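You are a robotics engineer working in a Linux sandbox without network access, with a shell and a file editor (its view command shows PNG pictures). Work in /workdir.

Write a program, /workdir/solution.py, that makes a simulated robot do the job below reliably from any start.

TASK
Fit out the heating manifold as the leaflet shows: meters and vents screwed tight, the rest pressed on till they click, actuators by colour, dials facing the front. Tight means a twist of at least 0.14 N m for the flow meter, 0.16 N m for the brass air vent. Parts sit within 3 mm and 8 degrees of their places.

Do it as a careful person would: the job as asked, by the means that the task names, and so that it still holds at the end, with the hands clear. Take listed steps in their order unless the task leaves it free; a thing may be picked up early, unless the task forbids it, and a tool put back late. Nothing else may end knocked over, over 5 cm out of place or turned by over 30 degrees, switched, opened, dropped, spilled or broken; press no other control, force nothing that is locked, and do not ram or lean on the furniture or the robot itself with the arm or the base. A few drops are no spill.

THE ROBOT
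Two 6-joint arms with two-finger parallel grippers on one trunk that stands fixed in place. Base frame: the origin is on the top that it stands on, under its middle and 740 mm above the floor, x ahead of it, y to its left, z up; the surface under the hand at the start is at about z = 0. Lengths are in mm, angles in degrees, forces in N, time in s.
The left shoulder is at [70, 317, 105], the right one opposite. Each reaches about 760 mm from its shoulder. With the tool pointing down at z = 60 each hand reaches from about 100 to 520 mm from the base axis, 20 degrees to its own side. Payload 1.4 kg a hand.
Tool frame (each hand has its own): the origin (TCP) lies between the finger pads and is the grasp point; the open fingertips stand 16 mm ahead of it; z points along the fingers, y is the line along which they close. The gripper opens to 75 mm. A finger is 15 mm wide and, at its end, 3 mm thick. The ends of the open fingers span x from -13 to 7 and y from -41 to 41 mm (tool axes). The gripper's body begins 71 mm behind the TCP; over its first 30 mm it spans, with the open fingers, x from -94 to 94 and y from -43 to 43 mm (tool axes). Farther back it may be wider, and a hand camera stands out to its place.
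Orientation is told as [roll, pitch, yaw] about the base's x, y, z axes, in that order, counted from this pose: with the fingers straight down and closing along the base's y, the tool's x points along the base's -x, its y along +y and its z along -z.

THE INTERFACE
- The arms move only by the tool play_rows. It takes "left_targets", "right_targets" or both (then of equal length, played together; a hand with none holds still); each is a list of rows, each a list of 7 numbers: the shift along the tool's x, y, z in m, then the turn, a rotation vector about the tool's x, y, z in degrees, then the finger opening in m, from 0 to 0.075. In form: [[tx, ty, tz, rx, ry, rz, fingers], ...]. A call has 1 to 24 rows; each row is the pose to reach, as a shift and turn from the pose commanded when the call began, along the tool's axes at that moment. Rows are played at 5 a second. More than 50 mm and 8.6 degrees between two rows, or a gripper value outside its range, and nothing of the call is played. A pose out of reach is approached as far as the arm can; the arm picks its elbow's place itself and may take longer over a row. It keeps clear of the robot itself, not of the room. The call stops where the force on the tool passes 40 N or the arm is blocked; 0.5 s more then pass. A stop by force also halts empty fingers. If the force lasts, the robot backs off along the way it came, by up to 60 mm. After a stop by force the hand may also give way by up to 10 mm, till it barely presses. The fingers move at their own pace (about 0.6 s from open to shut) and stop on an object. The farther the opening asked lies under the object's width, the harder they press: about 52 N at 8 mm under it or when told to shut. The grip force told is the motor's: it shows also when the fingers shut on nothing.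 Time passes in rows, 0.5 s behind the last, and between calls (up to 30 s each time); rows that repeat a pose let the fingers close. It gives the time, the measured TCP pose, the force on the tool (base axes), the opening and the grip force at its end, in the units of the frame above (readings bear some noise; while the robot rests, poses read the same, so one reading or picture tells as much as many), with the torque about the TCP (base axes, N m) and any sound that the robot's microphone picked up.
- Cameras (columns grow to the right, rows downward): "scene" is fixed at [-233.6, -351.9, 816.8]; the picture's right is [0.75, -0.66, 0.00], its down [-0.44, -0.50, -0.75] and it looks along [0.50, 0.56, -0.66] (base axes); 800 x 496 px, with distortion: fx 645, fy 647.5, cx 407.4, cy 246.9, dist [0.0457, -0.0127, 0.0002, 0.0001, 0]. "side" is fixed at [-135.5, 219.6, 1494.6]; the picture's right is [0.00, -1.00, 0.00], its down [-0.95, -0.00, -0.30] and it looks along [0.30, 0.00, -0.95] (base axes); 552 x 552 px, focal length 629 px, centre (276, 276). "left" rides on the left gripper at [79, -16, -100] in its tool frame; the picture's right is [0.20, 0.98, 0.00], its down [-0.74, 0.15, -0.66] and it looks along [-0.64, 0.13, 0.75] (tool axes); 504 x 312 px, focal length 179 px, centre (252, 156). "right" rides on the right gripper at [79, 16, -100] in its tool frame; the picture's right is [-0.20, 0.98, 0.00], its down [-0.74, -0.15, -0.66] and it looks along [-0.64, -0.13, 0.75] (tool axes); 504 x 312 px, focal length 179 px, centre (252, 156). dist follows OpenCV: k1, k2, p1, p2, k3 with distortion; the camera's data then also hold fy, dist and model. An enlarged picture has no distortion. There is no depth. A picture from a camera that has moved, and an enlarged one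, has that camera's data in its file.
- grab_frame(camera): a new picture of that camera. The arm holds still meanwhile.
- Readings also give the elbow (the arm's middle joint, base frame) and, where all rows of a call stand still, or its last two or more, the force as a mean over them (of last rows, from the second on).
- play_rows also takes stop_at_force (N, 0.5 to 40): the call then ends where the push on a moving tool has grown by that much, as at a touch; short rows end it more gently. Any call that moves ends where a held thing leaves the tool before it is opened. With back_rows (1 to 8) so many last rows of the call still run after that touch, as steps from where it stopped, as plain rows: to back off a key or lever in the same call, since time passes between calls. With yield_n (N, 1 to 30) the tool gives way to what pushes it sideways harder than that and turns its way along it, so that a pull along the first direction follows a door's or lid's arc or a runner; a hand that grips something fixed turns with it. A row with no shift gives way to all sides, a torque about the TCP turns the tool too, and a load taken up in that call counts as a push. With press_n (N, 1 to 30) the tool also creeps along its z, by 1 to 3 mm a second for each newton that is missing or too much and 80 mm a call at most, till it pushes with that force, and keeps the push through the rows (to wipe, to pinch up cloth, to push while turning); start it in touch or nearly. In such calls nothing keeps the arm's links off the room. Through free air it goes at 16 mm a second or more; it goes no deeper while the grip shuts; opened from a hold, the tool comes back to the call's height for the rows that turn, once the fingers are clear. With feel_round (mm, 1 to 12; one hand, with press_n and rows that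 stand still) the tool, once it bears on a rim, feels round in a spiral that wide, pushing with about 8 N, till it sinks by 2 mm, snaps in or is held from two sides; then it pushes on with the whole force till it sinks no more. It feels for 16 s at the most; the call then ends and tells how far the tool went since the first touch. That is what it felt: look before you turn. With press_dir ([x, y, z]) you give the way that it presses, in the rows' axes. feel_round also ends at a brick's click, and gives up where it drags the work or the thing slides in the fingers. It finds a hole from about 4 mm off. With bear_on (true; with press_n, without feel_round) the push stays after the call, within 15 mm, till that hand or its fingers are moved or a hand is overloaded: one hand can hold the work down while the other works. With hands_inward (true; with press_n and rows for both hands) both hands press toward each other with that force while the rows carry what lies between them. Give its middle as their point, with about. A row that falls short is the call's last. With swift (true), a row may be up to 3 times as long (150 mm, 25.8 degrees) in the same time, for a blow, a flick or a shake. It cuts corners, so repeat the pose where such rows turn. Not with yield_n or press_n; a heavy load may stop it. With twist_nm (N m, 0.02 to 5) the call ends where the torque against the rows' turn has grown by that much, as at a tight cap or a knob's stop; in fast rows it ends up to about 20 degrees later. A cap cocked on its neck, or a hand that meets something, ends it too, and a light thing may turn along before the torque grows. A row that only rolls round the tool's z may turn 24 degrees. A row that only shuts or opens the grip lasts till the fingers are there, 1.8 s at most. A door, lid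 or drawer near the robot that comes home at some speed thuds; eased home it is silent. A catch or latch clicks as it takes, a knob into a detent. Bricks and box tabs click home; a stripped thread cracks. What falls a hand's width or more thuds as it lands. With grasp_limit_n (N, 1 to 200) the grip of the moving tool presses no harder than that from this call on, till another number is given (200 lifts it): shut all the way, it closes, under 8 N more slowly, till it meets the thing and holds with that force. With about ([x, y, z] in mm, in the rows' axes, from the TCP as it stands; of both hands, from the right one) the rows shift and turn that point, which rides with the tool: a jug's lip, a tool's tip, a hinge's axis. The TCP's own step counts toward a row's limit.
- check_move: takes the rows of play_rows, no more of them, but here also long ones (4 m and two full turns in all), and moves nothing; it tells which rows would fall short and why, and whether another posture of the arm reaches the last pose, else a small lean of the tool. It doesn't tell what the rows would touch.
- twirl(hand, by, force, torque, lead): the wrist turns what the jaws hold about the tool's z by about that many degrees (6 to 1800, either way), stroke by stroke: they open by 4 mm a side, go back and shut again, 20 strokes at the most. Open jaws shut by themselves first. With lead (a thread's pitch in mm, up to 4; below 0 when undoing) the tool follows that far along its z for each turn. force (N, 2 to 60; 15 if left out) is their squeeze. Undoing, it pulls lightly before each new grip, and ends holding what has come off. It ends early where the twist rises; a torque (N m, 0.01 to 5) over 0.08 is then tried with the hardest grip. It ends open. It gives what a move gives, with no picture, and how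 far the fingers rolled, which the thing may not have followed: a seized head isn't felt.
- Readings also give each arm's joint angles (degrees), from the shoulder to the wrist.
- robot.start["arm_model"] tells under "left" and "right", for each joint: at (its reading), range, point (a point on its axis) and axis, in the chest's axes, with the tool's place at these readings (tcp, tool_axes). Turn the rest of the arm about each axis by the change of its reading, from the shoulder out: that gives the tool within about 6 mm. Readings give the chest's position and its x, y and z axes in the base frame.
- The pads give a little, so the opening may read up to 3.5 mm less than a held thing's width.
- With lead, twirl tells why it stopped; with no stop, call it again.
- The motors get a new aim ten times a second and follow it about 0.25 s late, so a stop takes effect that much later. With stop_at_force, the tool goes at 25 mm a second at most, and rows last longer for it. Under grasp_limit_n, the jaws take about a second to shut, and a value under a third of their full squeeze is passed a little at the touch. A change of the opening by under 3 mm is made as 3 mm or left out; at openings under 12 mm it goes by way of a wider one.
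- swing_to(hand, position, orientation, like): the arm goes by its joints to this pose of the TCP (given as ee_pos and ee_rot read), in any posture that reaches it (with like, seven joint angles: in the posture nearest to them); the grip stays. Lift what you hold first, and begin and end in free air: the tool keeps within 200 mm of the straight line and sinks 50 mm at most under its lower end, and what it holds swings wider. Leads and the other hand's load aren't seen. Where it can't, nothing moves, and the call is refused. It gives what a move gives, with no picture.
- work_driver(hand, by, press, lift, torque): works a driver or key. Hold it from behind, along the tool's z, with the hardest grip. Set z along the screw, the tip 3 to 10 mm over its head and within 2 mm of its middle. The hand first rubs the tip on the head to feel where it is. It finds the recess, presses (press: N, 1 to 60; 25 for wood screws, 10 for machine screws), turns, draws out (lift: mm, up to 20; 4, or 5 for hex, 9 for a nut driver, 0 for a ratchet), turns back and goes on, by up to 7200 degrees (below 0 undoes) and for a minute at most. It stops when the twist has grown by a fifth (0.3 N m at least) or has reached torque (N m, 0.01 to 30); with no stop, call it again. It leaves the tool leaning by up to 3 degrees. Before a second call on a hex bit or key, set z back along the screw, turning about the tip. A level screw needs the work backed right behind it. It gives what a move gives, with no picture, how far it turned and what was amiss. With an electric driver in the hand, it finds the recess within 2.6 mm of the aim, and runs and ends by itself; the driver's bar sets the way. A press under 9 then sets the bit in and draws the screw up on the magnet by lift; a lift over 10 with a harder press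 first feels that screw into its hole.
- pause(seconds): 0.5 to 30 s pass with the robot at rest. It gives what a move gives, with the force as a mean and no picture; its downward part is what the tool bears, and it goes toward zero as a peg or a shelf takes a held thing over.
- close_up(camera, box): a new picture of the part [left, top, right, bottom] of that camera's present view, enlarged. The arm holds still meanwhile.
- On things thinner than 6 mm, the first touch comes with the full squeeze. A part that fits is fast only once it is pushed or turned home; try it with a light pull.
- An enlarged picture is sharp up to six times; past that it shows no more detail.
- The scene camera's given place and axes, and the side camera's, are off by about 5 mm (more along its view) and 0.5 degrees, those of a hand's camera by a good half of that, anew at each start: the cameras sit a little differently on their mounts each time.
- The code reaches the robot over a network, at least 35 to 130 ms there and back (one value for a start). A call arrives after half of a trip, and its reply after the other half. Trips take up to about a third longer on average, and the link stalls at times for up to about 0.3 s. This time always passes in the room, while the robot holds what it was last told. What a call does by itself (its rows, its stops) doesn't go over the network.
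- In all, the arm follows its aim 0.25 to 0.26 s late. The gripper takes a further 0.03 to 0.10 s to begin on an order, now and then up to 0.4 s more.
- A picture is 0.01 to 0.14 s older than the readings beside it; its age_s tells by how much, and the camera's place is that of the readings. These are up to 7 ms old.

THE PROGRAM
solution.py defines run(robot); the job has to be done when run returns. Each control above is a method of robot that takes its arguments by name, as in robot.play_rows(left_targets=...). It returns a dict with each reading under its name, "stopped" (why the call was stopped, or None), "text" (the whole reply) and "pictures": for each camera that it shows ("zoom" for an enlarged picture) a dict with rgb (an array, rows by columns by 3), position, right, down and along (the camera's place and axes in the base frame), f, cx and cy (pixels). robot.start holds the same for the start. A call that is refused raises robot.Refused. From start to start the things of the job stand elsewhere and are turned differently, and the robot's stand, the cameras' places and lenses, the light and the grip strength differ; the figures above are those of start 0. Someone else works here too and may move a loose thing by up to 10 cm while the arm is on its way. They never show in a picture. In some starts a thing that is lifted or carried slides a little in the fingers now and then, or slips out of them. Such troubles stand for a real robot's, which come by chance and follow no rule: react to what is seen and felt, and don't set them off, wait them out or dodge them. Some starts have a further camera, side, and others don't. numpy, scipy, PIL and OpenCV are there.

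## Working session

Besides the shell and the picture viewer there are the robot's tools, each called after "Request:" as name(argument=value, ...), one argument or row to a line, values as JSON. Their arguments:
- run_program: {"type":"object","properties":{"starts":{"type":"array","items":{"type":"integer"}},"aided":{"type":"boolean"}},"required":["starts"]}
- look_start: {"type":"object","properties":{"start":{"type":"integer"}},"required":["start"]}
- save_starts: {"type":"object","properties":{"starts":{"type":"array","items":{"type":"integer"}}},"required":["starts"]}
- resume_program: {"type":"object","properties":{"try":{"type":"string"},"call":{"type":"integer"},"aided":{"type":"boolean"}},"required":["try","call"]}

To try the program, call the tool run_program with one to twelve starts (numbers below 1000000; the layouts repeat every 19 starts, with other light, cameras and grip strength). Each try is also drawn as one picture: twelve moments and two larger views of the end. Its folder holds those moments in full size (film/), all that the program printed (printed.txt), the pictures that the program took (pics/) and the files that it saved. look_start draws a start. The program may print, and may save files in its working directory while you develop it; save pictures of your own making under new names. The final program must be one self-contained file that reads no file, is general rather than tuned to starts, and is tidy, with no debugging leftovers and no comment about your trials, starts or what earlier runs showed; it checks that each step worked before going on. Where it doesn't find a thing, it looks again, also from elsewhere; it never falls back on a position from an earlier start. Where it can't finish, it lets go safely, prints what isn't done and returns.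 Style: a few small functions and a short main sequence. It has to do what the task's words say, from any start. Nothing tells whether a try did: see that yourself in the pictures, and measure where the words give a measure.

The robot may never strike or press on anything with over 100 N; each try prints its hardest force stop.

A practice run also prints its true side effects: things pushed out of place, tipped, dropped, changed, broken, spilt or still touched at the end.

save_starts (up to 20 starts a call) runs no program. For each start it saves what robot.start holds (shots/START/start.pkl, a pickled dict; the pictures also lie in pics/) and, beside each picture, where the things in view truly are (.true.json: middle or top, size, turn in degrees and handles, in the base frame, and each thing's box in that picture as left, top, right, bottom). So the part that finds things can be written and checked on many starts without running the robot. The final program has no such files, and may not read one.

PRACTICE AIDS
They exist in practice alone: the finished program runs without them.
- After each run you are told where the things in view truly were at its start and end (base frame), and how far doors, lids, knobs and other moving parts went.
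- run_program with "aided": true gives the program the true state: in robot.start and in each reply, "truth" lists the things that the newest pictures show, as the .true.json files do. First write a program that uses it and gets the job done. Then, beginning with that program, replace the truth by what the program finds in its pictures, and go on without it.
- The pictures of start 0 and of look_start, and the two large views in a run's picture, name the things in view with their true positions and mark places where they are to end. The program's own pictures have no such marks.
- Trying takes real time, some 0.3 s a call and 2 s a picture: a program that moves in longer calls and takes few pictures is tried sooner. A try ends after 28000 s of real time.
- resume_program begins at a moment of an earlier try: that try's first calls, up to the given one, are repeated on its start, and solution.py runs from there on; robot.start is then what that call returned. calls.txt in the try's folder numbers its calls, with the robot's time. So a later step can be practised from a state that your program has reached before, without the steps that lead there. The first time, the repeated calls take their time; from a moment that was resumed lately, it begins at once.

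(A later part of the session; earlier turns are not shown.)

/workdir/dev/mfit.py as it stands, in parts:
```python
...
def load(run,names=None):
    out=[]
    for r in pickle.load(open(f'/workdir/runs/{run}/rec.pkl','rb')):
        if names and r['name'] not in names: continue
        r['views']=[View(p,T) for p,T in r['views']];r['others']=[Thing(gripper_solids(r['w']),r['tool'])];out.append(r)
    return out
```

```bash
cd /workdir; cat src/c_sight.py src/d_arm.py
```

```text
from b_shape import *
# ---------------------------------------------------------------- fitting shapes to pictures


class View:
    """A picture with its camera's pose."""

    def __init__(self, picture, T):
        self.rgb, self.T, self.f = picture["rgb"], T, picture["f"]
        self.centre = np.array([picture["cx"], picture["cy"]])
        self.size = np.array(self.rgb.shape[1::-1])
        self.smooth = cv2.GaussianBlur(self.rgb.astype(np.float32), (0, 0), 0.8)

    def pixels(self, in_camera):
        return in_camera[..., :2] / np.maximum(in_camera[..., 2:], 1e-3) * self.f + self.centre

    def project(self, points):
        return self.pixels(apply(inv(self.T), points))

    def shows(self, pixels, border=3):
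        return ((pixels > border) & (pixels < self.size - border)).all(-1)

    def onto(self, pixels, height):
        """Where the rays through these pixels meet a level plane."""
        rays = np.insert((np.asarray(pixels) - self.centre) / self.f, 2, 1, axis=-1) @ self.T[:3, :3].T
        return self.T[:3, 3] + rays * (height - self.T[2, 3]) / np.minimum(rays[..., 2:], -1e-3)


def camera_pose(picture):
    return pose(np.array([picture["right"], picture["down"], picture["along"]]).T, picture["position"])


def sample(image, pixels):
    pixels = (pixels - 0.5).astype(np.float32)
    return cv2.remap(image, pixels[..., 0], pixels[..., 1], cv2.INTER_LINEAR, borderMode=cv2.BORDER_REPLICATE)


def tone(rgb):
    """Log colour in which brightness counts less than hue."""
    log = np.log(np.asarray(rgb, np.float32) + 6)
    return log - 0.65 * log.mean(-1, keepdims=True)


TONES = {paint: tone(rgb) for paint, rgb in PAINTS.items()}


def passes(body, eye, rays):
    gap = body.middle - eye
    along = rays @ gap
    return np.nonzero((gap @ gap - along ** 2 < body.radius ** 2) & (along > -body.radius))[0]


def cast(things, eye, points):
    """The first solid on each ray from the eye through the points (or None), and its distance."""
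    first, depth = np.full(len(points), None), np.full(len(points), np.inf)
    directions = unit(points - eye)
    for thing in things:
        start, rays = apply(inv(thing.T), eye), directions @ thing.T[:3, :3]
        near = passes(thing, start, rays)
        for solid in thing.solids if len(near) else ():
            k = near[passes(solid, start, rays[near])]
            if len(k):
                rate = rays[k] @ solid.planes[:, :3].T + 1e-12
                reach = -(solid.planes[:, :3] @ start + solid.planes[:, 3]) / rate
                enter = np.where(rate < 0, reach, 0).max(1)
                hit = (enter < np.where(rate >= 0, reach, np.inf).min(1)) & (enter < depth[k])
                first[k[hit]], depth[k[hit]] = solid, enter[hit]
    return first, depth


def silhouette(solid, eye, step):
    """Points along a solid's outline, and their outward normals."""
    front, back = (faces @ np.r_[eye, 1] > 0 for faces in solid.edge_faces)
    a, b = (solid.points[ends[front != back]] for ends in solid.edge_ends)
    lengths = norm(np.cross(b - a, unit(a - eye)), axis=1)
    marks = np.arange(step / 2, lengths.sum(), step)
    k = np.searchsorted(np.cumsum(lengths), marks)
    points = b[k] + (a - b)[k] * ((np.cumsum(lengths)[k] - marks) / lengths[k])[:, None]
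    normals = unit(np.cross((b - a)[k], points - eye))
    return points, normals * np.sign(((points - solid.middle) * normals).sum(1))[:, None]


def outline(thing, eye, step, others=()):
    """A thing's visible edges, in its own frame: points, normals and the change of tone across them."""
    solids = [s for s in thing.solids if s.paint != "steel"]
    pieces = [silhouette(s, apply(inv(thing.T), eye), step) for s in solids]
    points, normals = (np.vstack(column) for column in zip(*pieces))
    owner = np.repeat(solids, [len(p) for p, _ in pieces])
    scene = [thing, *others]
    inner, _ = cast(scene, eye, apply(thing.T, points - 0.15 * normals))
    outer, depth = cast(scene, eye, apply(thing.T, points + 0.7 * normals))
    _, cover = cast(others, eye, apply(thing.T, points + 2 * normals))
    contrast = np.array([TONES[a.paint] - TONES[b.paint if b else "table"] for a, b in zip(owner, outer)])
    mirrors = np.array([solid.paint == "mirror" for solid in owner])
    keep = (inner == owner) & (contrast.any(1) | mirrors) & (cover > norm(apply(thing.T, points) - eye, axis=1) + 3)
    return points[keep], normals[keep], (unit(contrast) * ~mirrors[:, None])[keep]


def along_contrast(change, contrast):
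    """How much of a change of tone is the expected one; where none is expected, any change counts."""
    return np.where(contrast.any(-1), (change * contrast).sum(-1), norm(change, axis=-1))


def edge_offsets(view, pixels, across, contrast, reach):
    """How far along `across` the picture's edge lies from each pixel, and how strong it is."""
    steps = np.arange(-reach - 1.5, reach + 1.6, 0.5)
    line = pixels[:, None] + across[:, None] * steps[:, None]
    profile = sum(sample(view.smooth, line + across[:, None, ::-1] * (k, -k)) for k in (-1.5, 0, 1.5)) / 3
    a, b, steps = profile[:, :-4], profile[:, 4:], steps[2:-2]
    change = (a - b) / ((a + b) / 2 + 12 + 0.15 * (a + b).mean(-1, keepdims=True))
    strength = along_contrast(change - 0.65 * change.mean(-1, keepdims=True), contrast[:, None])
    peak = (strength * np.exp(-0.5 * (steps / reach) ** 2))[:, 1:-1].argmax(1) + 1
    before, best, after = (strength[np.arange(len(peak)), peak + k] for k in (-1, 0, 1))
    fine = 0.5 * (before - after) / np.minimum(before - 2 * best + after, -1e-6)
    return steps[peak] + 0.5 * np.clip(fine, -1, 1), np.maximum(best, 0)


def rate_poses(view, thing, poses, blur, others=(), step=4):
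    """How well each of some poses near the thing's own puts its outline on the picture's edges."""
    points, normals, contrast = outline(thing, view.T[:3, 3], step, others)
    if len(points) < 5:
        return np.zeros(len(poses))
    spread = normals * blur / view.f * norm(apply(thing.T, points) - view.T[:3, 3], axis=1, keepdims=True)
    image, scores = tone(cv2.GaussianBlur(view.smooth, (0, 0), blur / 1.5)), []
    for batch in np.array_split(inv(view.T) @ poses, len(poses) // 300 + 1):
        inner, outer = (view.pixels((points + k * spread) @ batch[:, :3, :3].transpose(0, 2, 1) + batch[:, None, :3, 3])
                        for k in (-1, 1))
        change = along_contrast(sample(image, inner) - sample(image, outer), contrast)
        scores.append((np.tanh(change / 0.3) * view.shows(inner)).mean(1))
    return np.concatenate(scores)


def edge_terms(view, T, edges, reach):
    """For the edge points in a view: slope by the pose, offset, trust and tolerance (pixels)."""
    to_camera = inv(view.T) @ T
    seen = view.shows(view.pixels(apply(to_camera, edges[0])))
    if seen.sum() < 5:
        return np.zeros((0, 9))
    points, normals, contrast = (column[seen] for column in edges)
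    pixels = view.pixels(apply(to_camera, points))
    across = (view.pixels(apply(to_camera, points + 0.1 * normals)) - pixels) / 0.1
    gain = norm(across, axis=1, keepdims=True)
    reach = max(1.5, reach * np.median(gain))
    offset, strength = edge_offsets(view, pixels, across / gain, contrast, reach)
    slope = np.c_[normals, np.radians(np.cross(points, normals))] * gain
    return np.c_[slope, offset, np.clip(strength / 0.08, 0, 1), np.full(len(offset), max(0.7, reach / 4))]


def refine(views, thing, reaches, spread, others=(), step=2):
    """Moves a thing's outline onto the edges in the views, seeking ever less far (reaches, mm).

    spread is how far its pose may be off along and about its own axes. Gives the pose, its information
    matrix and the share of the outline that lies on an edge.
    """
    fitted, prior = Thing(thing.solids, thing.T), np.diag(1.0 / np.square(spread))
    for reach in reaches:
        eyes = {tuple(view.T[:3, 3]) for view in views}
        edges = {eye: outline(fitted, np.array(eye), step, others) for eye in eyes}
        terms = np.vstack([edge_terms(view, fitted.T, edges[tuple(view.T[:3, 3])], reach) for view in views])
        if len(terms) < 12:
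            return thing.T, prior, 0.0
        slope, (offset, trust, tolerance) = terms[:, :6], terms[:, 6:].T
        back, move = to_twist(inv(fitted.T) @ thing.T), np.zeros(6)
        for power in (0.3, 1, 1, 1, 1, 1):
            weight = 0.1 * trust / tolerance ** 2 / (1 + ((offset - slope @ move) / tolerance) ** 2) ** power
            information = slope.T @ (slope * weight[:, None])
            move = np.linalg.solve(information + prior, slope.T @ (weight * offset) + prior @ back)
        fitted.T = fitted.T @ from_twist(move)
    return fitted.T, information, np.mean((abs(offset - slope @ move) < 1.5) & (trust > 0.6))
from c_sight import *
# ---------------------------------------------------------------- the arms

DOWN = pose(np.diag([-1.0, 1, -1]))
LOWEST, HIGHEST = np.array([[-148, -88, 2, -88, 2, -118], [173, 118, 175, 88, 178, 118]])
FRICTION = np.array([0.3, 0.45, 0.6, 0.6, 0.5, 0.6])


def links(side, q):
    """The frames of an arm's links and its tool, seen from its foot; side is 1 right and -1 left."""
    frames = [shift(z=105) @ rz(side * q[0])]
    for joint in (shift(20) @ ry(q[1]), shift(z=264) @ ry(q[2] - 90), shift(245, 0, 60) @ ry(q[3] - 90),
                  shift(z=-74) @ rx(side * (90 - q[4])), rz(-side * q[5]), shift(-44, 0, -166.3) @ DOWN):
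        frames.append(frames[-1] @ joint)
    return frames


def solve_joints(side, T):
    """The joint angles that put the tool at T, seen from the arm's foot; None if it is too far."""
    wrist = apply(T, (-44, 0, -166.3))
    azimuth = heading(wrist)
    M = rz(-azimuth) @ T @ DOWN
    pitch, roll, yaw = np.degrees([np.arctan2(M[0, 2], M[2, 2]), -np.arcsin(M[1, 2]), np.arctan2(M[1, 0], M[1, 1])])
    out = np.hypot(*wrist[:2]) - 20 + 74 * sin(radians(pitch))
    up = wrist[2] - 105 + 74 * cos(radians(pitch))
    bend = (out ** 2 + up ** 2 - 264 ** 2 - 252.24 ** 2) / (2 * 264 * 252.24)
    if abs(bend) > 1:
        return None
    shoulder = heading((up, out)) - heading((264 + 252.24 * bend, 252.24 * np.sqrt(1 - bend ** 2)))
    elbow = np.degrees(np.arccos(bend)) + 13.76
    return np.array([side * azimuth, shoulder, elbow, (pitch + 360 - shoulder - elbow) % 360 - 180,
                     90 - side * roll, -side * yaw])


def between(A, B, mm=30, degrees=7):
    """Evenly spaced poses after A up to B."""
    twist = to_twist(inv(A) @ B)
    count = int(np.ceil(max(norm(twist[:3]) / mm, norm(twist[3:]) / degrees, 1)))
    return [A @ from_twist(twist * k / count) for k in range(1, count + 1)]


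class Arm:
    """One arm. Its poses are true ones: `error` holds how its foot, joints and camera differ from the readings."""

    def __init__(self, robot, name):
        self.robot, self.name, self.side = robot, name, 1 if name == "right" else -1
        self.foot = shift(60, -300 * self.side)
        self.error, self.opening, self.held = np.zeros(18), 75.0, None
        self.take(robot.start)
        self.aim = self.q.copy()
        self.lens = robot.start["pictures"][name]
        self.mount = inv(self.as_read(self.q)) @ camera_pose(self.lens)

    def take(self, reply):
        turn = Rotation.from_euler("xyz", reply[self.name + "_ee_rot"], degrees=True).as_matrix()
        self.q = solve_joints(self.side, inv(self.foot) @ pose(turn, reply[self.name + "_ee_pos"]) @ DOWN)
        self.reply, self.width = reply, reply[self.name + "_width"]

    def as_read(self, q):
        return self.foot @ links(self.side, q)[-1]

    def tool(self, q=None, error=None):
        q, error = self.q if q is None else q, self.error if error is None else error
        return self.foot @ from_twist(error[:6]) @ links(self.side, q + error[6:12])[-1]

    def camera(self, q=None, error=None):
        return self.tool(q, error) @ self.mount @ from_twist((self.error if error is None else error)[12:])

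    def joints(self, T):
        """The joint readings at a true tool pose; None if out of reach."""
        q = solve_joints(self.side, inv(self.foot @ from_twist(self.error[:6])) @ T)
        return None if q is None else q - self.error[6:12]

    def play(self, postures, opening=None, **options):
        """Plays rows of joint angles; tells whether they ran to their end."""
        self.opening = self.opening if opening is None else opening
        for k in range(0, len(postures), 24):
            start = inv(self.as_read(self.aim))
            rows = [[*twist[:3] / 1000, *twist[3:], self.opening / 1000]
                    for twist in (to_twist(start @ self.as_read(q)) for q in postures[k:k + 24])]
            self.take(self.robot.play_rows(**{self.name + "_targets": rows}, **options))
            self.aim = postures[k:k + 24][-1]
            if self.reply["stopped"] or "press_n" in options:
                self.aim = self.q.copy()
            if self.reply["stopped"]:
                return False
        return True

    def rest(self):
        """Makes the commanded pose the one that the arm stands at."""
        self.take(self.robot.swing_to(hand=self.name, position=self.reply[self.name + "_ee_pos"],
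                                      orientation=self.reply[self.name + "_ee_rot"]))
        self.aim = self.q.copy()

    def swing(self, q):
        """Goes to a posture with all joints moving evenly."""
        poses = [self.as_read(p) for p in np.linspace(self.aim, q, 13)]
        steps = np.array([to_twist(inv(a) @ b) for a, b in zip(poses, poses[1:])])
        count = 12 * max(norm(steps[:, :3], axis=1).max() / 45, norm(steps[:, 3:], axis=1).max() / 8)
        return self.play(list(np.linspace(self.aim, q, int(count) + 2)[1:]))

    def line(self, T, mm=30, degrees=7, **options):
        return self.play([self.joints(p) for p in between(self.tool(self.aim), T, mm, degrees)], **options)

    def settle(self, T, within=0.8, point=(0, 0, 0), tries=8):
        """Works against the joints' friction till a point of the hand is where T has it."""
        goal = self.joints(T)
        for _ in range(tries):
            miss = goal - self.q
            if norm(apply(self.tool(), point) - apply(T, point)) < within and abs(miss).max() < 1:
                break
            lead = np.sign(miss) * np.maximum(np.sign(miss) * (self.aim - self.q), 0.7 * FRICTION)
            self.play([np.where(abs(miss) > 0.1, goal + lead, self.aim)])

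    def grip(self, opening, force=200):
        self.play([self.aim], opening, grasp_limit_n=force)

    def gripper(self):
        return Thing(gripper_solids(self.width), self.tool())

    def look(self):
        return View(self.robot.grab_frame(camera=self.name)["pictures"][self.name], self.camera())

    def zoom(self, points, margin=10):
        """An enlarged view of these points; None if none of them is in sight."""
        whole = View(self.lens, self.camera())
        pixels = whole.project(points)
        pixels = pixels[whole.shows(pixels)]
        if not len(pixels):
            return None
        low, high = pixels.min(0) - margin, pixels.max(0) + margin
        size = whole.size * np.clip(((high - low) / whole.size).max(), 1 / 6, 1)
        corner = np.clip((low + high - size) / 2, 0, whole.size - size)
        reply = self.robot.close_up(camera=self.name, box=[int(v) for v in (*corner, *(corner + size))])
        return View(reply["pictures"]["zoom"], whole.T)
```

```bash
cd /workdir; cat dev/xp.py; cat solution.py; cat tmp/err0.py; cat dev/show.py
```

```text
"""experiment helpers on start 0"""
import sys,pickle
sys.path[:0]=['/workdir/src','/workdir/dev']
from d_arm import *
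from show import sheet
np.set_printoptions(precision=1,suppress=True,linewidth=200)
def tool(p,azim=0,lean=0,roll=0): return shift(*p)@rz(azim)@ry(-lean)@rz(roll)@DOWN
def arms0(robot):
    err=pickle.load(open('/workdir/tmp/err0.pkl','rb'));out={}
    st=robot.start
    if 'left' not in st.get('pictures',{}):
        st['pictures']={h:robot.grab_frame(camera=h)['pictures'][h] for h in('left','right')}
    for h in('left','right'):
        a=out[h]=Arm(robot,h);a.error=err[h];a.rest()
    return out
M0=shift(284.64,234.73)
MAN=bar_solids(0)+bar_solids(1)+label_solids(ZONES)
def draw(view,things,others=(),step=1.5):
    im=view.rgb.copy()
    for t in things:
        P,N,E=outline(t,view.T[:3,3],step,[o for o in list(things)+list(others) if o is not t])
        for u in view.project(apply(t.T,P)):
            if abs(u).max()<2000: cv2.circle(im,tuple(((u-0.5)*16).astype(int).tolist()),12,(0,255,255),-1,cv2.LINE_AA,4)
    return im
def go(a,T):
    q=a.joints(T);assert q is not None and (q>LOWEST).all() and (q<HIGHEST).all(),q
    return a.swing(q)
def said(a):
    return ' | '.join(l for l in a.reply['text'].split('\n') if l and not l.startswith(('left_','right_','chest','time')) and 'joints allow' not in l)+f" t={a.reply['time']} F={a.reply[a.name+'_ft_force']} tq={a.reply[a.name+'_wrist_torque']} w={a.width} g={a.reply[a.name+'_grasp_force']}"
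REC=[]
def rec(name,a,views,**kw):
    REC.append(dict(name=name,h=a.name,tool=a.tool(),w=a.width,views=[(dict(rgb=v.rgb,f=v.f,cx=v.centre[0],cy=v.centre[1]),v.T) for v in views],**kw));pickle.dump(REC,open('rec.pkl','wb'))
def corners(t): return apply(t.T,np.vstack([s.points for s in t.solids]))
def see(a,t,reaches,spread,others=(),name='see'):
    v=a.zoom(corners(t));T0=t.T
    t.T,_,sup=refine([v],t,reaches,spread,[a.gripper(),*others],1)
    print(name,to_twist(inv(T0)@t.T),round(sup,2));rec(name,a,[v],T=t.T,T0=T0);IMS.append(draw(v,[t],[a.gripper(),*others]))
IMS=[]
def dump(): sheet(IMS,'my.png',4,True,scale=0.9)
def pick(a,t,T,opening,others=(),up=45,force=200):
    go(a,shift(z=up)@T);T0=t.T
    see(a,t,[4,3,2,1,0.7],[4,4,3,.3,.3,5],others,'before')
    T=t.T@inv(T0)@T
    a.line(shift(z=15)@T,opening=opening);a.settle(shift(z=15)@T,1.5);a.line(T,8);a.settle(T,1.5)
    a.grip(0,force);G=inv(a.tool())@t.T;print('grip',said(a),to_twist(G))
    a.line(shift(z=up)@T,10);t.T=a.tool()@G
    see(a,t,[3,2,1,0.7],[2,2,2,3,3,3],others,'held')
    return inv(a.tool())@t.T
def hover(a,t,G,man,slot,T,others=(),gap=10,up=50):
    """T: tool pose with the part at slot"""
    spin=inv(man.T@slot)@T@G;spin=rz(heading(spin[:3,0]))
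    go(a,shift(z=up)@T);a.line(shift(z=gap)@T)
    t.T=a.tool()@G
    vs=[a.zoom(apply(man.T@slot,box((-50,50),(-70,70),(-20,20))),0),a.look()];T0=man.T
    man.T,_,sup=refine(vs,man,[5,3,2,1,0.7],[4,4,4,.4,.4,.4],[a.gripper(),t,*others],2);print('man',to_twist(inv(T0)@man.T),round(sup,2),apply(man.T,slot[:3,3])-apply(T0,slot[:3,3]))
    rec('man',a,vs,T=man.T);IMS.append(draw(vs[0],[man],[a.gripper(),t],2))
    see(a,t,[2,1,0.7],[1,1,1,2,2,2],[man,*others],'hover');G=inv(a.tool())@t.T
    T=man.T@slot@spin@inv(G)
    a.settle(shift(z=4)@T,0.7,G[:3,3]);print('settled',to_twist(inv(man.T@slot@spin)@a.tool()@G),a.reply['time'])
    return T,G

def about(A,deg): return A@rz(deg)@inv(A)
def down(a): return (-a.tool(a.aim)[2,:3]).tolist()
def arc(a,A,T,d0,d1,step=7,**kw):
    n=int(np.ceil(abs(d1-d0)/step))
    return a.play([a.joints(about(A,d)@T) for d in np.linspace(d0,d1,n+1)[1:]],**kw)
def truth(a,name,near):
    r=a.robot.grab_frame(camera=a.name);L=[t for t in r.get('truth',[]) if name in t['name']]
    if not L: return None
    t=min(L,key=lambda t:norm(np.array(t['centre'])-near));return t['centre'],t['yaw'],t['tilt']
def viewq(b,p,cond=lambda T,C:True,dist=(120,220),n=30000):
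    rng=np.random.default_rng(0)
    for k in range(n):
        q=rng.uniform(LOWEST+5,HIGHEST-5);q[0]=rng.uniform(-90,90);T=b.tool(q)
        if T[2,3]<170 or T[2,2]>-0.2: continue
        C=b.camera(q);x=apply(inv(C),p)
        if C[2,3]>160 and dist[0]<x[2]<dist[1] and abs(x[0]/x[2])<0.8 and -0.75<x[1]/x[2]<-0.25 and cond(T,C): return q
def scene(robot,p,size=130):
    pic=pickle.load(open('/workdir/shots/0/start.pkl','rb'))['pictures']['scene'];v=View(pic,camera_pose(pic));u,w=v.project(p)
    im=robot.close_up(camera='scene',box=[int(u-size/2),int(w-size*.31),int(u+size/2),int(w+size*.31)])['pictures']['zoom']['rgb']
    IMS.append(cv2.resize(im,(504,312),interpolation=cv2.INTER_AREA)[::-1,::-1])
import sys;sys.path.insert(0,'/workdir/dev')
from xp import *
def run(robot):
    A=arms0(robot);a=A['left'];go(a,tool([200,540,260],55,30))
    for T in (tool([270,340,230],10,72),tool([375,200,240],-15,38)):
        go(a,T);print('pose',a.q)
        err=lambda:(a.tool()-a.tool(a.aim))[:3,3]
        for name,up,mm,kw in (('fast',20,10,{}),('mid',15,3,{}),('slow',15,1,{}),('saf',15,5,dict(stop_at_force=8))):
            E=[]
            for k in range(8):
                z=-2*(k%4)
                a.line(shift(z=up)@T,20);a.line(shift(z=z)@T,mm,**kw);E.append(err())
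            E=np.array(E);print(name,'mean',E.mean(0),'sd',E.std(0).round(2).tolist(),'x',E[:,0],'y',E[:,1])
        E=[]
        for k in range(8):
            a.line(shift(z=15)@T,20);a.play([a.aim]*(1+k%3),press_n=4,press_dir=down(a));E.append((a.tool()-T)[:3,3]);a.rest()
        print('press',np.array(E).T)
import sys,pickle; sys.path[:0]=['dev','tmp','src']
import kfit2
from xp import *
class R: start=pickle.load(open('shots/0/start.pkl','rb'))
err={}
for h in('left','right'):
    a=Arm(R,h);D=[d for d in kfit2.D if d['h']==h]
    pr=np.array([15,15,15,2,2,.01,3,3,3,3,3,3,3,3,3,.3,.3,.3])
    f=lambda e:np.array([to_twist(inv(d['W'])@a.camera(d['qr'],e)) for d in D])
    s=least_squares(lambda e:np.r_[(f(e)/[.5,.5,.5,.15,.15,.15]).ravel(),e/pr],np.zeros(18),loss='soft_l1')
    print(s.x,f(s.x).std(0).round(2).tolist(),to_twist(inv(a.mount)@D[0]['mount']));err[h]=s.x
pickle.dump(err,open('tmp/err0.pkl','wb'))
import numpy as np,cv2
def sheet(ims,out,cols=3,flip=False,gamma=0.8,scale=1,labels=None):
    H=max(i.shape[0] for i in ims);W=max(i.shape[1] for i in ims)
    M=np.zeros((H*((len(ims)+cols-1)//cols),W*min(cols,len(ims)),3),np.uint8)
    for k,i in enumerate(ims):
        if i.ndim==2: i=np.dstack([i]*3)
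        i=(255*(np.clip(i,0,255)/255)**gamma).astype(np.uint8)
        if flip: i=i[::-1,::-1]
        i=np.ascontiguousarray(i)
        cv2.putText(i,str(labels[k] if labels else k),(3,14),0,0.5,(255,255,0))
        M[(k//cols)*H:(k//cols)*H+i.shape[0],(k%cols)*W:(k%cols)*W+i.shape[1]]=i
    if scale!=1: M=cv2.resize(M,None,fx=scale,fy=scale,interpolation=cv2.INTER_AREA if scale<1 else cv2.INTER_CUBIC)
    cv2.imwrite(out,M[...,::-1])
```

View /workdir/start0/pics/000_scene.png

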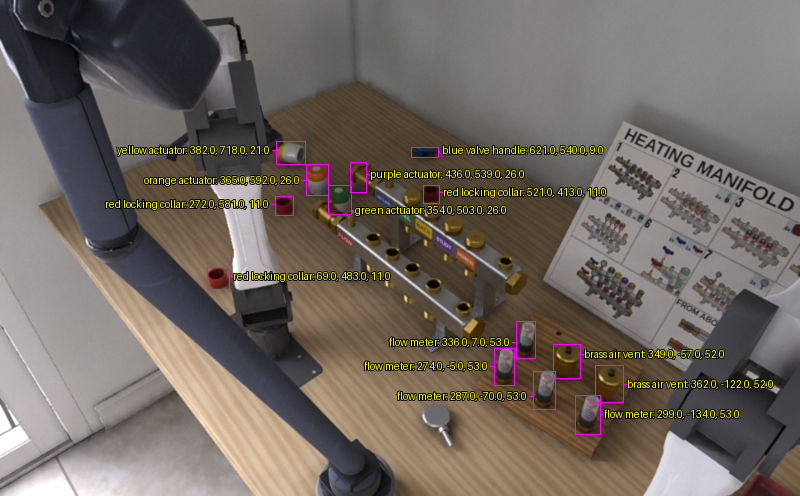

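```bash
cd /workdir; ls runs; cat shots/0/pics/000_scene.true.json | head -c 3500; ls shots/0 shots/0/pics; cat tmp/trk.py
```

```text
002_start0
003_start16
004_start0
005_start5
006_start0
007_start0
007_start19
008_start0
008_start19
009_start0
010_start0
011_start0
012_start0
013_start0
014_start0
015_start0
016_start0
017_start0
018_start0
019_start0
020_start0
021_start0
{"time_s": 0.0, "things": [{"name": "flow meter", "centre": [274.0, -5.0, 53.0], "size": [25.0, 25.0, 70.0], "yaw": -79.0, "tilt": 0, "foot_top_z": [18.0, 88.0], "box": [494, 348, 514, 385]}, {"name": "flow meter", "centre": [287.0, -70.0, 53.0], "size": [25.0, 25.0, 70.0], "yaw": -79.0, "tilt": 0, "foot_top_z": [18.0, 88.0], "box": [533, 371, 555, 409]}, {"name": "flow meter", "centre": [299.0, -134.0, 53.0], "size": [25.0, 25.0, 70.0], "yaw": -79.0, "tilt": 0, "foot_top_z": [18.0, 88.0], "box": [575, 395, 600, 434]}, {"name": "flow meter", "centre": [336.0, 7.0, 53.0], "size": [25.0, 25.0, 70.0], "yaw": -79.0, "tilt": 0, "foot_top_z": [18.0, 88.0], "box": [516, 321, 535, 358]}, {"name": "red locking collar", "centre": [272.0, 581.0, 11.0], "size": [33.0, 33.0, 22.0], "yaw": 39.0, "tilt": 0, "foot_top_z": [0.0, 22.0], "box": [275, 196, 293, 215]}, {"name": "red locking collar", "centre": [69.0, 483.0, 11.0], "size": [33.0, 33.0, 22.0], "yaw": -146.0, "tilt": 0, "foot_top_z": [0.0, 22.0], "box": [207, 267, 229, 289]}, {"name": "red locking collar", "centre": [278.0, 741.0, 11.0], "size": [33.0, 33.0, 22.0], "yaw": 90.0, "tilt": 0, "foot_top_z": [0.0, 22.0]}, {"name": "red locking collar", "centre": [521.0, 413.0, 11.0], "size": [33.0, 33.0, 22.0], "yaw": 2.0, "tilt": 0, "foot_top_z": [0.0, 22.0], "box": [423, 185, 439, 203]}, {"name": "brass air vent", "centre": [349.0, -57.0, 52.0], "size": [34.0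, 34.0, 65.0], "yaw": -79.0, "tilt": 0, "foot_top_z": [19.0, 84.0], "box": [553, 344, 580, 378]}, {"name": "brass air vent", "centre": [362.0, -122.0, 52.0], "size": [34.0, 34.0, 65.0], "yaw": -79.0, "tilt": 0, "foot_top_z": [19.0, 84.0], "box": [595, 365, 623, 402]}, {"name": "green actuator", "centre": [354.0, 503.0, 26.0], "size": [42.0, 42.0, 52.0], "yaw": -101.0, "tilt": 0, "foot_top_z": [0.0, 52.0], "box": [328, 185, 351, 214]}, {"name": "yellow actuator", "centre": [382.0, 718.0, 21.0], "size": [42.0, 42.0, 52.0], "yaw": 117.0, "tilt": 90, "foot_top_z": [0.0, 42.0], "box": [276, 141, 305, 164]}, {"name": "purple actuator", "centre": [436.0, 539.0, 26.0], "size": [42.0, 42.0, 52.0], "yaw": -75.0, "tilt": 0, "foot_top_z": [0.0, 52.0], "box": [350, 162, 366, 192]}, {"name": "orange actuator", "centre": [365.0, 592.0, 26.0], "size": [42.0, 42.0, 52.0], "yaw": -108.0, "tilt": 0, "foot_top_z": [0.0, 52.0], "box": [306, 164, 328, 195]}, {"name": "red valve handle", "centre": [143.0, 505.0, 9.0], "size": [60.0, 18.0, 23.0], "yaw": -176.0, "tilt": 90, "foot_top_z": [0.0, 18.0]}, {"name": "blue valve handle", "centre": [621.0, 540.0, 9.0], "size": [60.0, 18.0, 23.0], "yaw": 140.0, "tilt": 90, "foot_top_z": [0.0, 18.0], "box": [411, 147, 438, 157]}]}shots/0:
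pics
start.pkl

shots/0/pics:
000_left.json
000_left.png
000_left.true.json
000_right.json
000_right.png
000_right.true.json
000_scene.json
000_scene.png
000_scene.true.json
000_side.json
000_side.png
000_side.true.json
import sys,pickle,time; sys.path.insert(0,'dev');sys.path.insert(0,'tmp')
from mot import *
from fitmodel import *
import ba1
np.set_printoptions(precision=2,suppress=True,linewidth=200)
par,_=pickle.load(open('tmp/ba1.pkl','rb'));par.update(mr=12.5,ur=10,uz=34)
solids=[Solid(p,c) for p,c in ba1.build(par)]
M=pose(p=(277,237,0))
grid=np.array([(a,b,c) for a in np.arange(-12,12.1,1) for b in np.arange(-9,9.1,1) for c in (-6,-3,0,3,6)])
dR=np.array([pose(R) for R in Rot.from_rotvec(grid,degrees=True).as_matrix()])
for run in sys.argv[1:]:
    out=pickle.load(open(f'runs/{run}/out.pkl','rb'));res=[];ims=[]
    for o in out:
        t=time.time()
        C=cam_T(o['pics'][0]);views=[View(p,C) for p in o['pics']]
        fp=[apply(read_pose(o['r'],o['h']),p) for p in finger_pts(75)]
        H=C@dR@inv(C)@M
        sc=search(views[0],solids,M,H,3)
        T=H[sc.argmax()]
        T,info,sup=refine(views[:1],solids,T,[12,10,8,6,4],[30]*3+[6]*3,fp,4)
        dbg=[]
        T,info,sup=refine(views[1:],solids,T,[4,3,2,1.5,1,0.7],[30]*3+[6]*3,fp,2,dbg)
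        Ct=inv(T)@C;D=inv(C)@M@Ct
        print(o['h'],grid[sc.argmax()],round(sc.max(),2),round(sup,2),D[:3,3],Rot.from_matrix(D[:3,:3]).as_rotvec(degrees=True),round(time.time()-t,1)) if sup<0.6 or len(res)%12==0 else 0
        res.append(dict(h=o['h'],r=o['r'],C=C,Ct=Ct,info=info,sup=sup,q0=o['q0'],q=o['q']))
        if len(res)%6==0: ims.append(draw([dict(pics=o['pics'][1:],dbg=dbg)])[0])
    pickle.dump(res,open(f'tmp/{run}.pkl','wb'))
sheet(ims,'tmp/a.png',3,True)
```

View /workdir/tmp/scenes0.png

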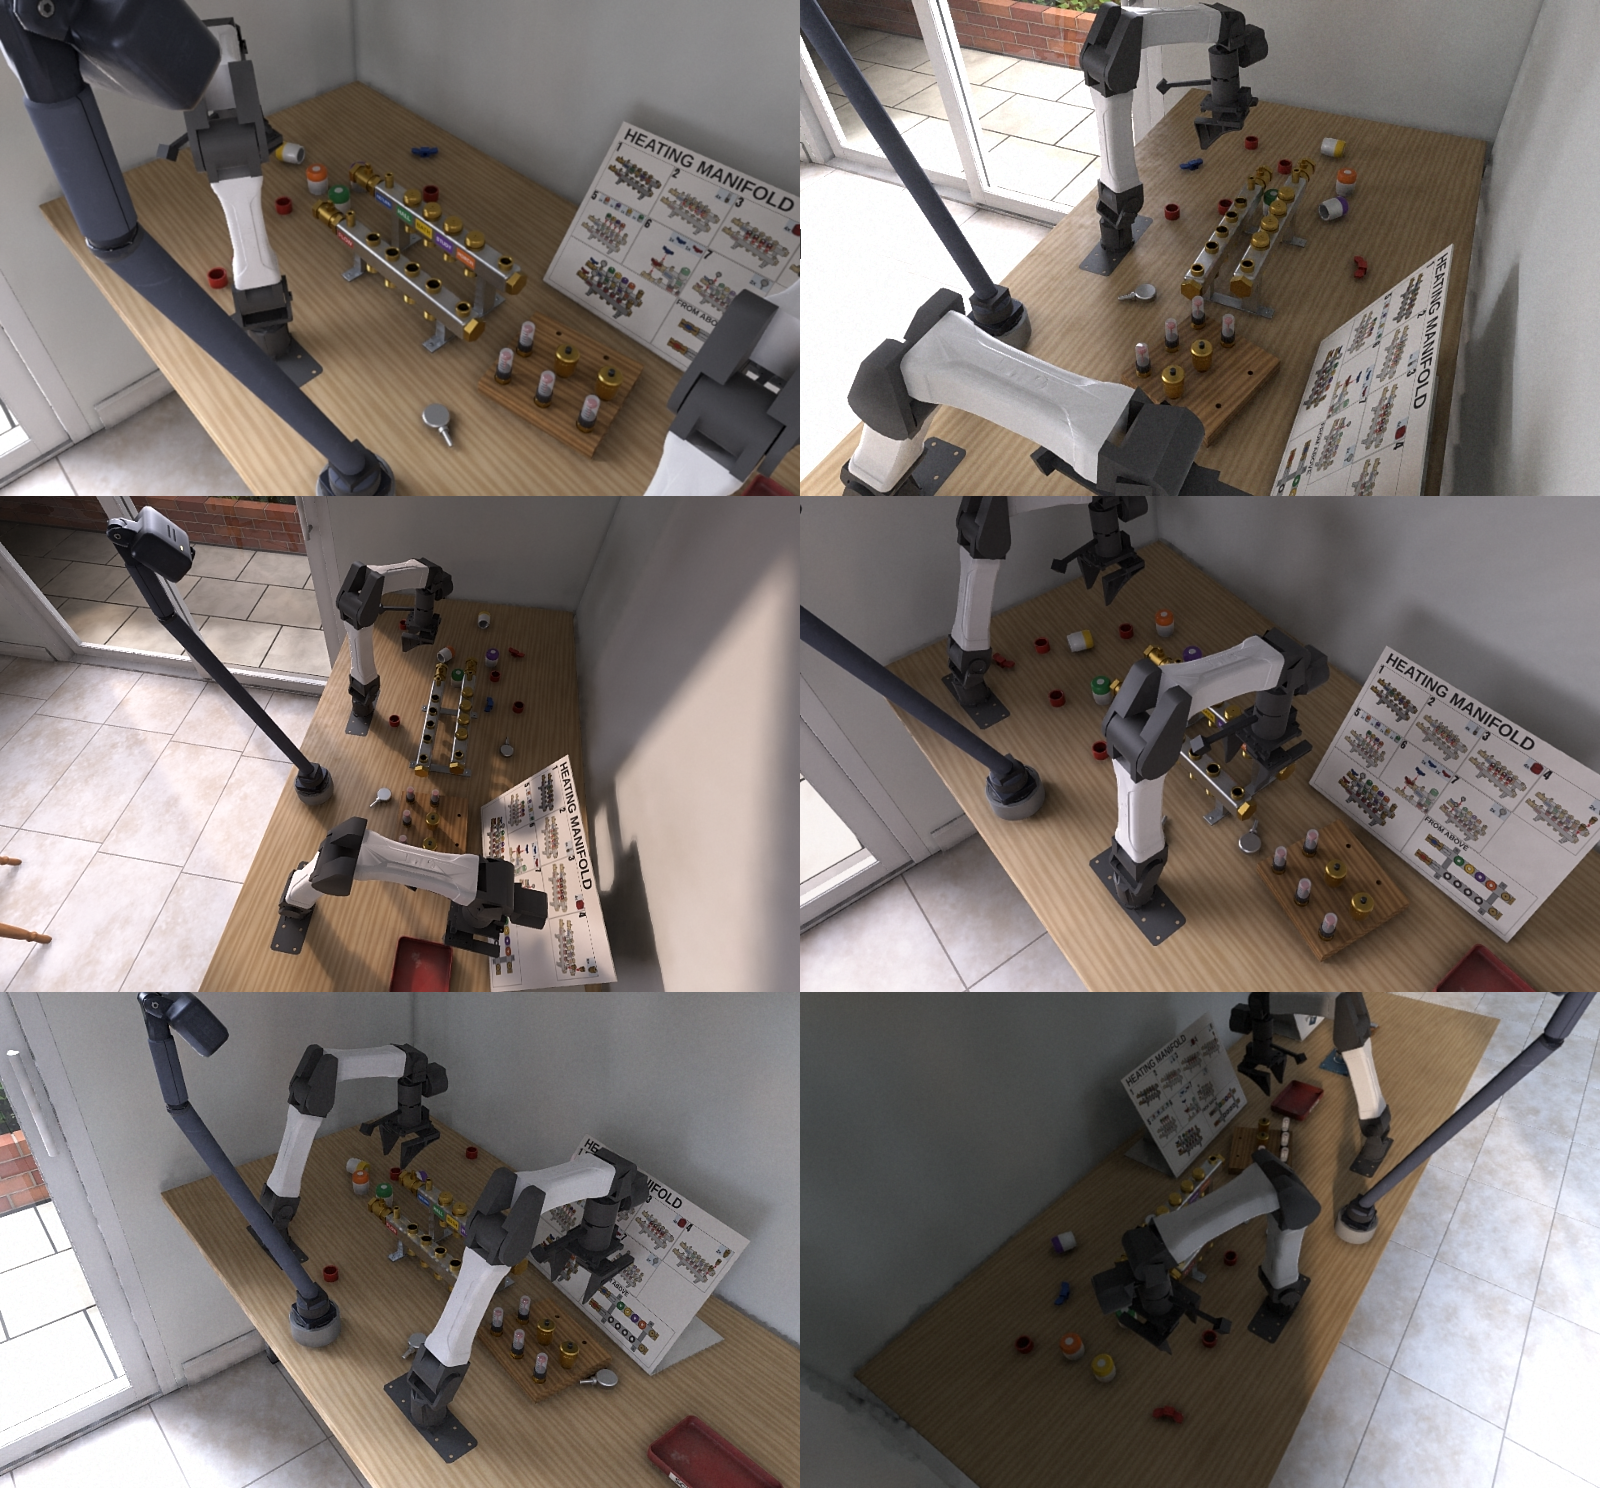

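```bash
cd /workdir; python3 - <<'E'
import json,glob
for s in range(19):
    th={}
    for f in glob.glob(f'shots/{s}/pics/*.true.json'):
        for t in json.load(open(f))['things']:
            th[(t['name'],tuple(t['centre']))]=t
    short={'flow meter':'M','red locking collar':'C','brass air vent':'V'}
    print(s,' '.join(f"{short.get(n,n.split()[0][:2]+n.split()[-1][0].upper())}{'_' if t['tilt']>10 else ''}({c[0]:.0f},{c[1]:.0f})" for (n,c),t in sorted(th.items())))
E
```

```text
0 blH_(621,540) V(349,-57) V(362,-122) M(274,-5) M(287,-70) M(299,-134) M(336,7) grA(354,503) orA(365,592) puA(436,539) C(69,483) C(272,581) C(278,741) C(521,413) reH_(143,505) yeA_(382,718)
1 blH_(87,620) V(336,-15) V(355,48) M(274,4) M(294,67) M(313,130) M(374,111) grA(322,517) orA(448,659) puA_(445,557) C(125,426) C(186,767) C(226,485) C(296,691) reH_(536,404) yeA_(384,804)
2 blH_(450,387) V(334,-65) V(337,-131) M(267,-2) M(270,-68) M(273,-134) M(331,1) grA(338,468) orA_(287,580) puA(442,584) C(112,721) C(169,267) C(460,513) C(540,390) reH_(524,642) yeA_(400,788)
3 blH_(545,-119) V(306,-577) V(317,-512) M(243,-566) M(254,-501) M(265,-436) M(328,-446) grA(271,113) orA(508,201) puA(478,60) C(181,-12) C(190,170) C(251,337) C(430,252) reH_(156,352) yeA_(323,283)
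4 blH_(454,230) V(321,-377) V(328,-312) diT_(128,-161) M(257,-371) M(264,-305) M(271,-240) M(334,-246) grA(353,279) orA(338,365) puA_(464,293) C(103,119) C(446,363) C(676,324) reH_(484,67) yeA_(374,435)
5 blH_(497,552) V(340,-120) V(368,-180) M(254,-88) M(282,-147) M(310,-207) M(312,-60) grA(328,525) orA(378,642) puA_(592,446) C(148,467) C(219,259) C(436,484) C(476,690) reH_(132,641) yeA(291,643)
6 blH_(423,-99) V(338,-638) V(358,-575) M(277,-618) M(298,-556) M(318,-493) M(379,-512) grA(322,-54) orA(371,134) puA(501,-27) C(214,-112) C(462,259) C(504,51) C(585,43) reH_(231,-259) yeA_(320,271)
7 blH_(373,284) V(392,-619) V(396,-553) M(328,-615) M(332,-549) M(336,-484) M(399,-487) grA(456,-33) orA(385,18) puA(458,45) C(119,-175) C(138,-305) C(380,93) C(604,-112) reH_(245,143) yeA(313,164)
8 blH_(575,318) V(215,-30) V(248,-88) M(127,-4) M(160,-62) M(183,27) M(192,-119) grA(469,400) orA(370,566) puA_(464,552) C(154,627) C(181,363) C(420,640) C(497,663) reH_(270,578) yeA_(435,766)
9 blH_(517,-13) V(321,-532) V(322,-598) M(256,-467) M(257,-533) M(258,-599) M(320,-466) grA_(299,12) orA(437,-10) puA(463,62) C(94,38) C(98,-151) C(159,-154) C(575,149) reH_(232,226) yeA_(375,172)
10 blH_(514,291) V(219,-164) V(221,-98) M(155,-162) M(157,-96) M(159,-30) M(223,-33) grA_(366,534) orA(362,649) puA_(476,541) C(12,513) C(190,803) C(227,556) C(290,659) reH_(620,346) yeA_(460,696)
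11 blH_(346,350) V(332,-500) V(335,-434) M(268,-497) M(271,-431) M(274,-365) M(338,-368) grA(364,131) orA(262,193) puA_(563,91) C(176,-44) C(238,-147) C(361,207) C(450,32) reH_(296,100) yeA_(490,231)
12 blH_(320,196) V(320,-665) V(321,-599) M(256,-665) M(257,-599) M(257,-533) M(321,-533) grA(334,-19) orA(410,48) puA_(438,-85) C(56,-169) C(134,-250) C(398,221) C(614,0) reH_(102,112) yeA_(532,272)
13 blH_(471,641) V(209,-78) V(221,-13) diT_(164,107) M(146,-66) M(158,-1) M(170,64) M(233,52) grA(362,516) orA(382,647) puA_(510,522) C(145,605) C(155,362) C(157,426) reH_(294,631) yeA_(407,741)
14 blH_(220,279) V(381,-548) V(385,-482) M(317,-545) M(321,-479) M(324,-413) M(388,-416) grA(282,154) orA_(428,98) puA(581,33) C(21,100) C(242,394) C(248,-124) C(332,48) reH_(512,31) yeA_(441,294)
15 blH_(423,241) V(326,-541) V(326,-475) M(262,-541) M(262,-475) M(262,-409) M(326,-409) grA_(311,84) orA(384,180) puA(450,105) C(43,90) C(201,-1) C(352,277) C(548,77) reH_(200,68) yeA(271,242)
16 blH_(119,-83) V(175,-627) V(200,-566) M(116,-603) M(141,-542) M(165,-481) M(225,-505) grA_(363,-7) orA(406,117) puA(562,-37) C(207,138) C(223,-33) C(225,-228) C(446,-74) reH_(537,229) yeA_(295,136)
17 blH_(442,736) V(188,-59) V(219,-1) M(132,-30) M(163,29) M(193,87) M(250,57) grA(298,512) orA(403,568) puA_(486,487) C(115,551) C(142,266) C(299,813) C(583,592) reH_(216,742) yeA_(276,651)
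18 blH_(566,342) V(273,-276) V(280,-342) M(203,-217) M(210,-283) M(217,-349) M(266,-211) grA(417,257) orA(258,344) puA(452,324) C(185,322) C(328,365) C(336,294) C(614,434) reH_(152,424) yeA_(297,528)
```

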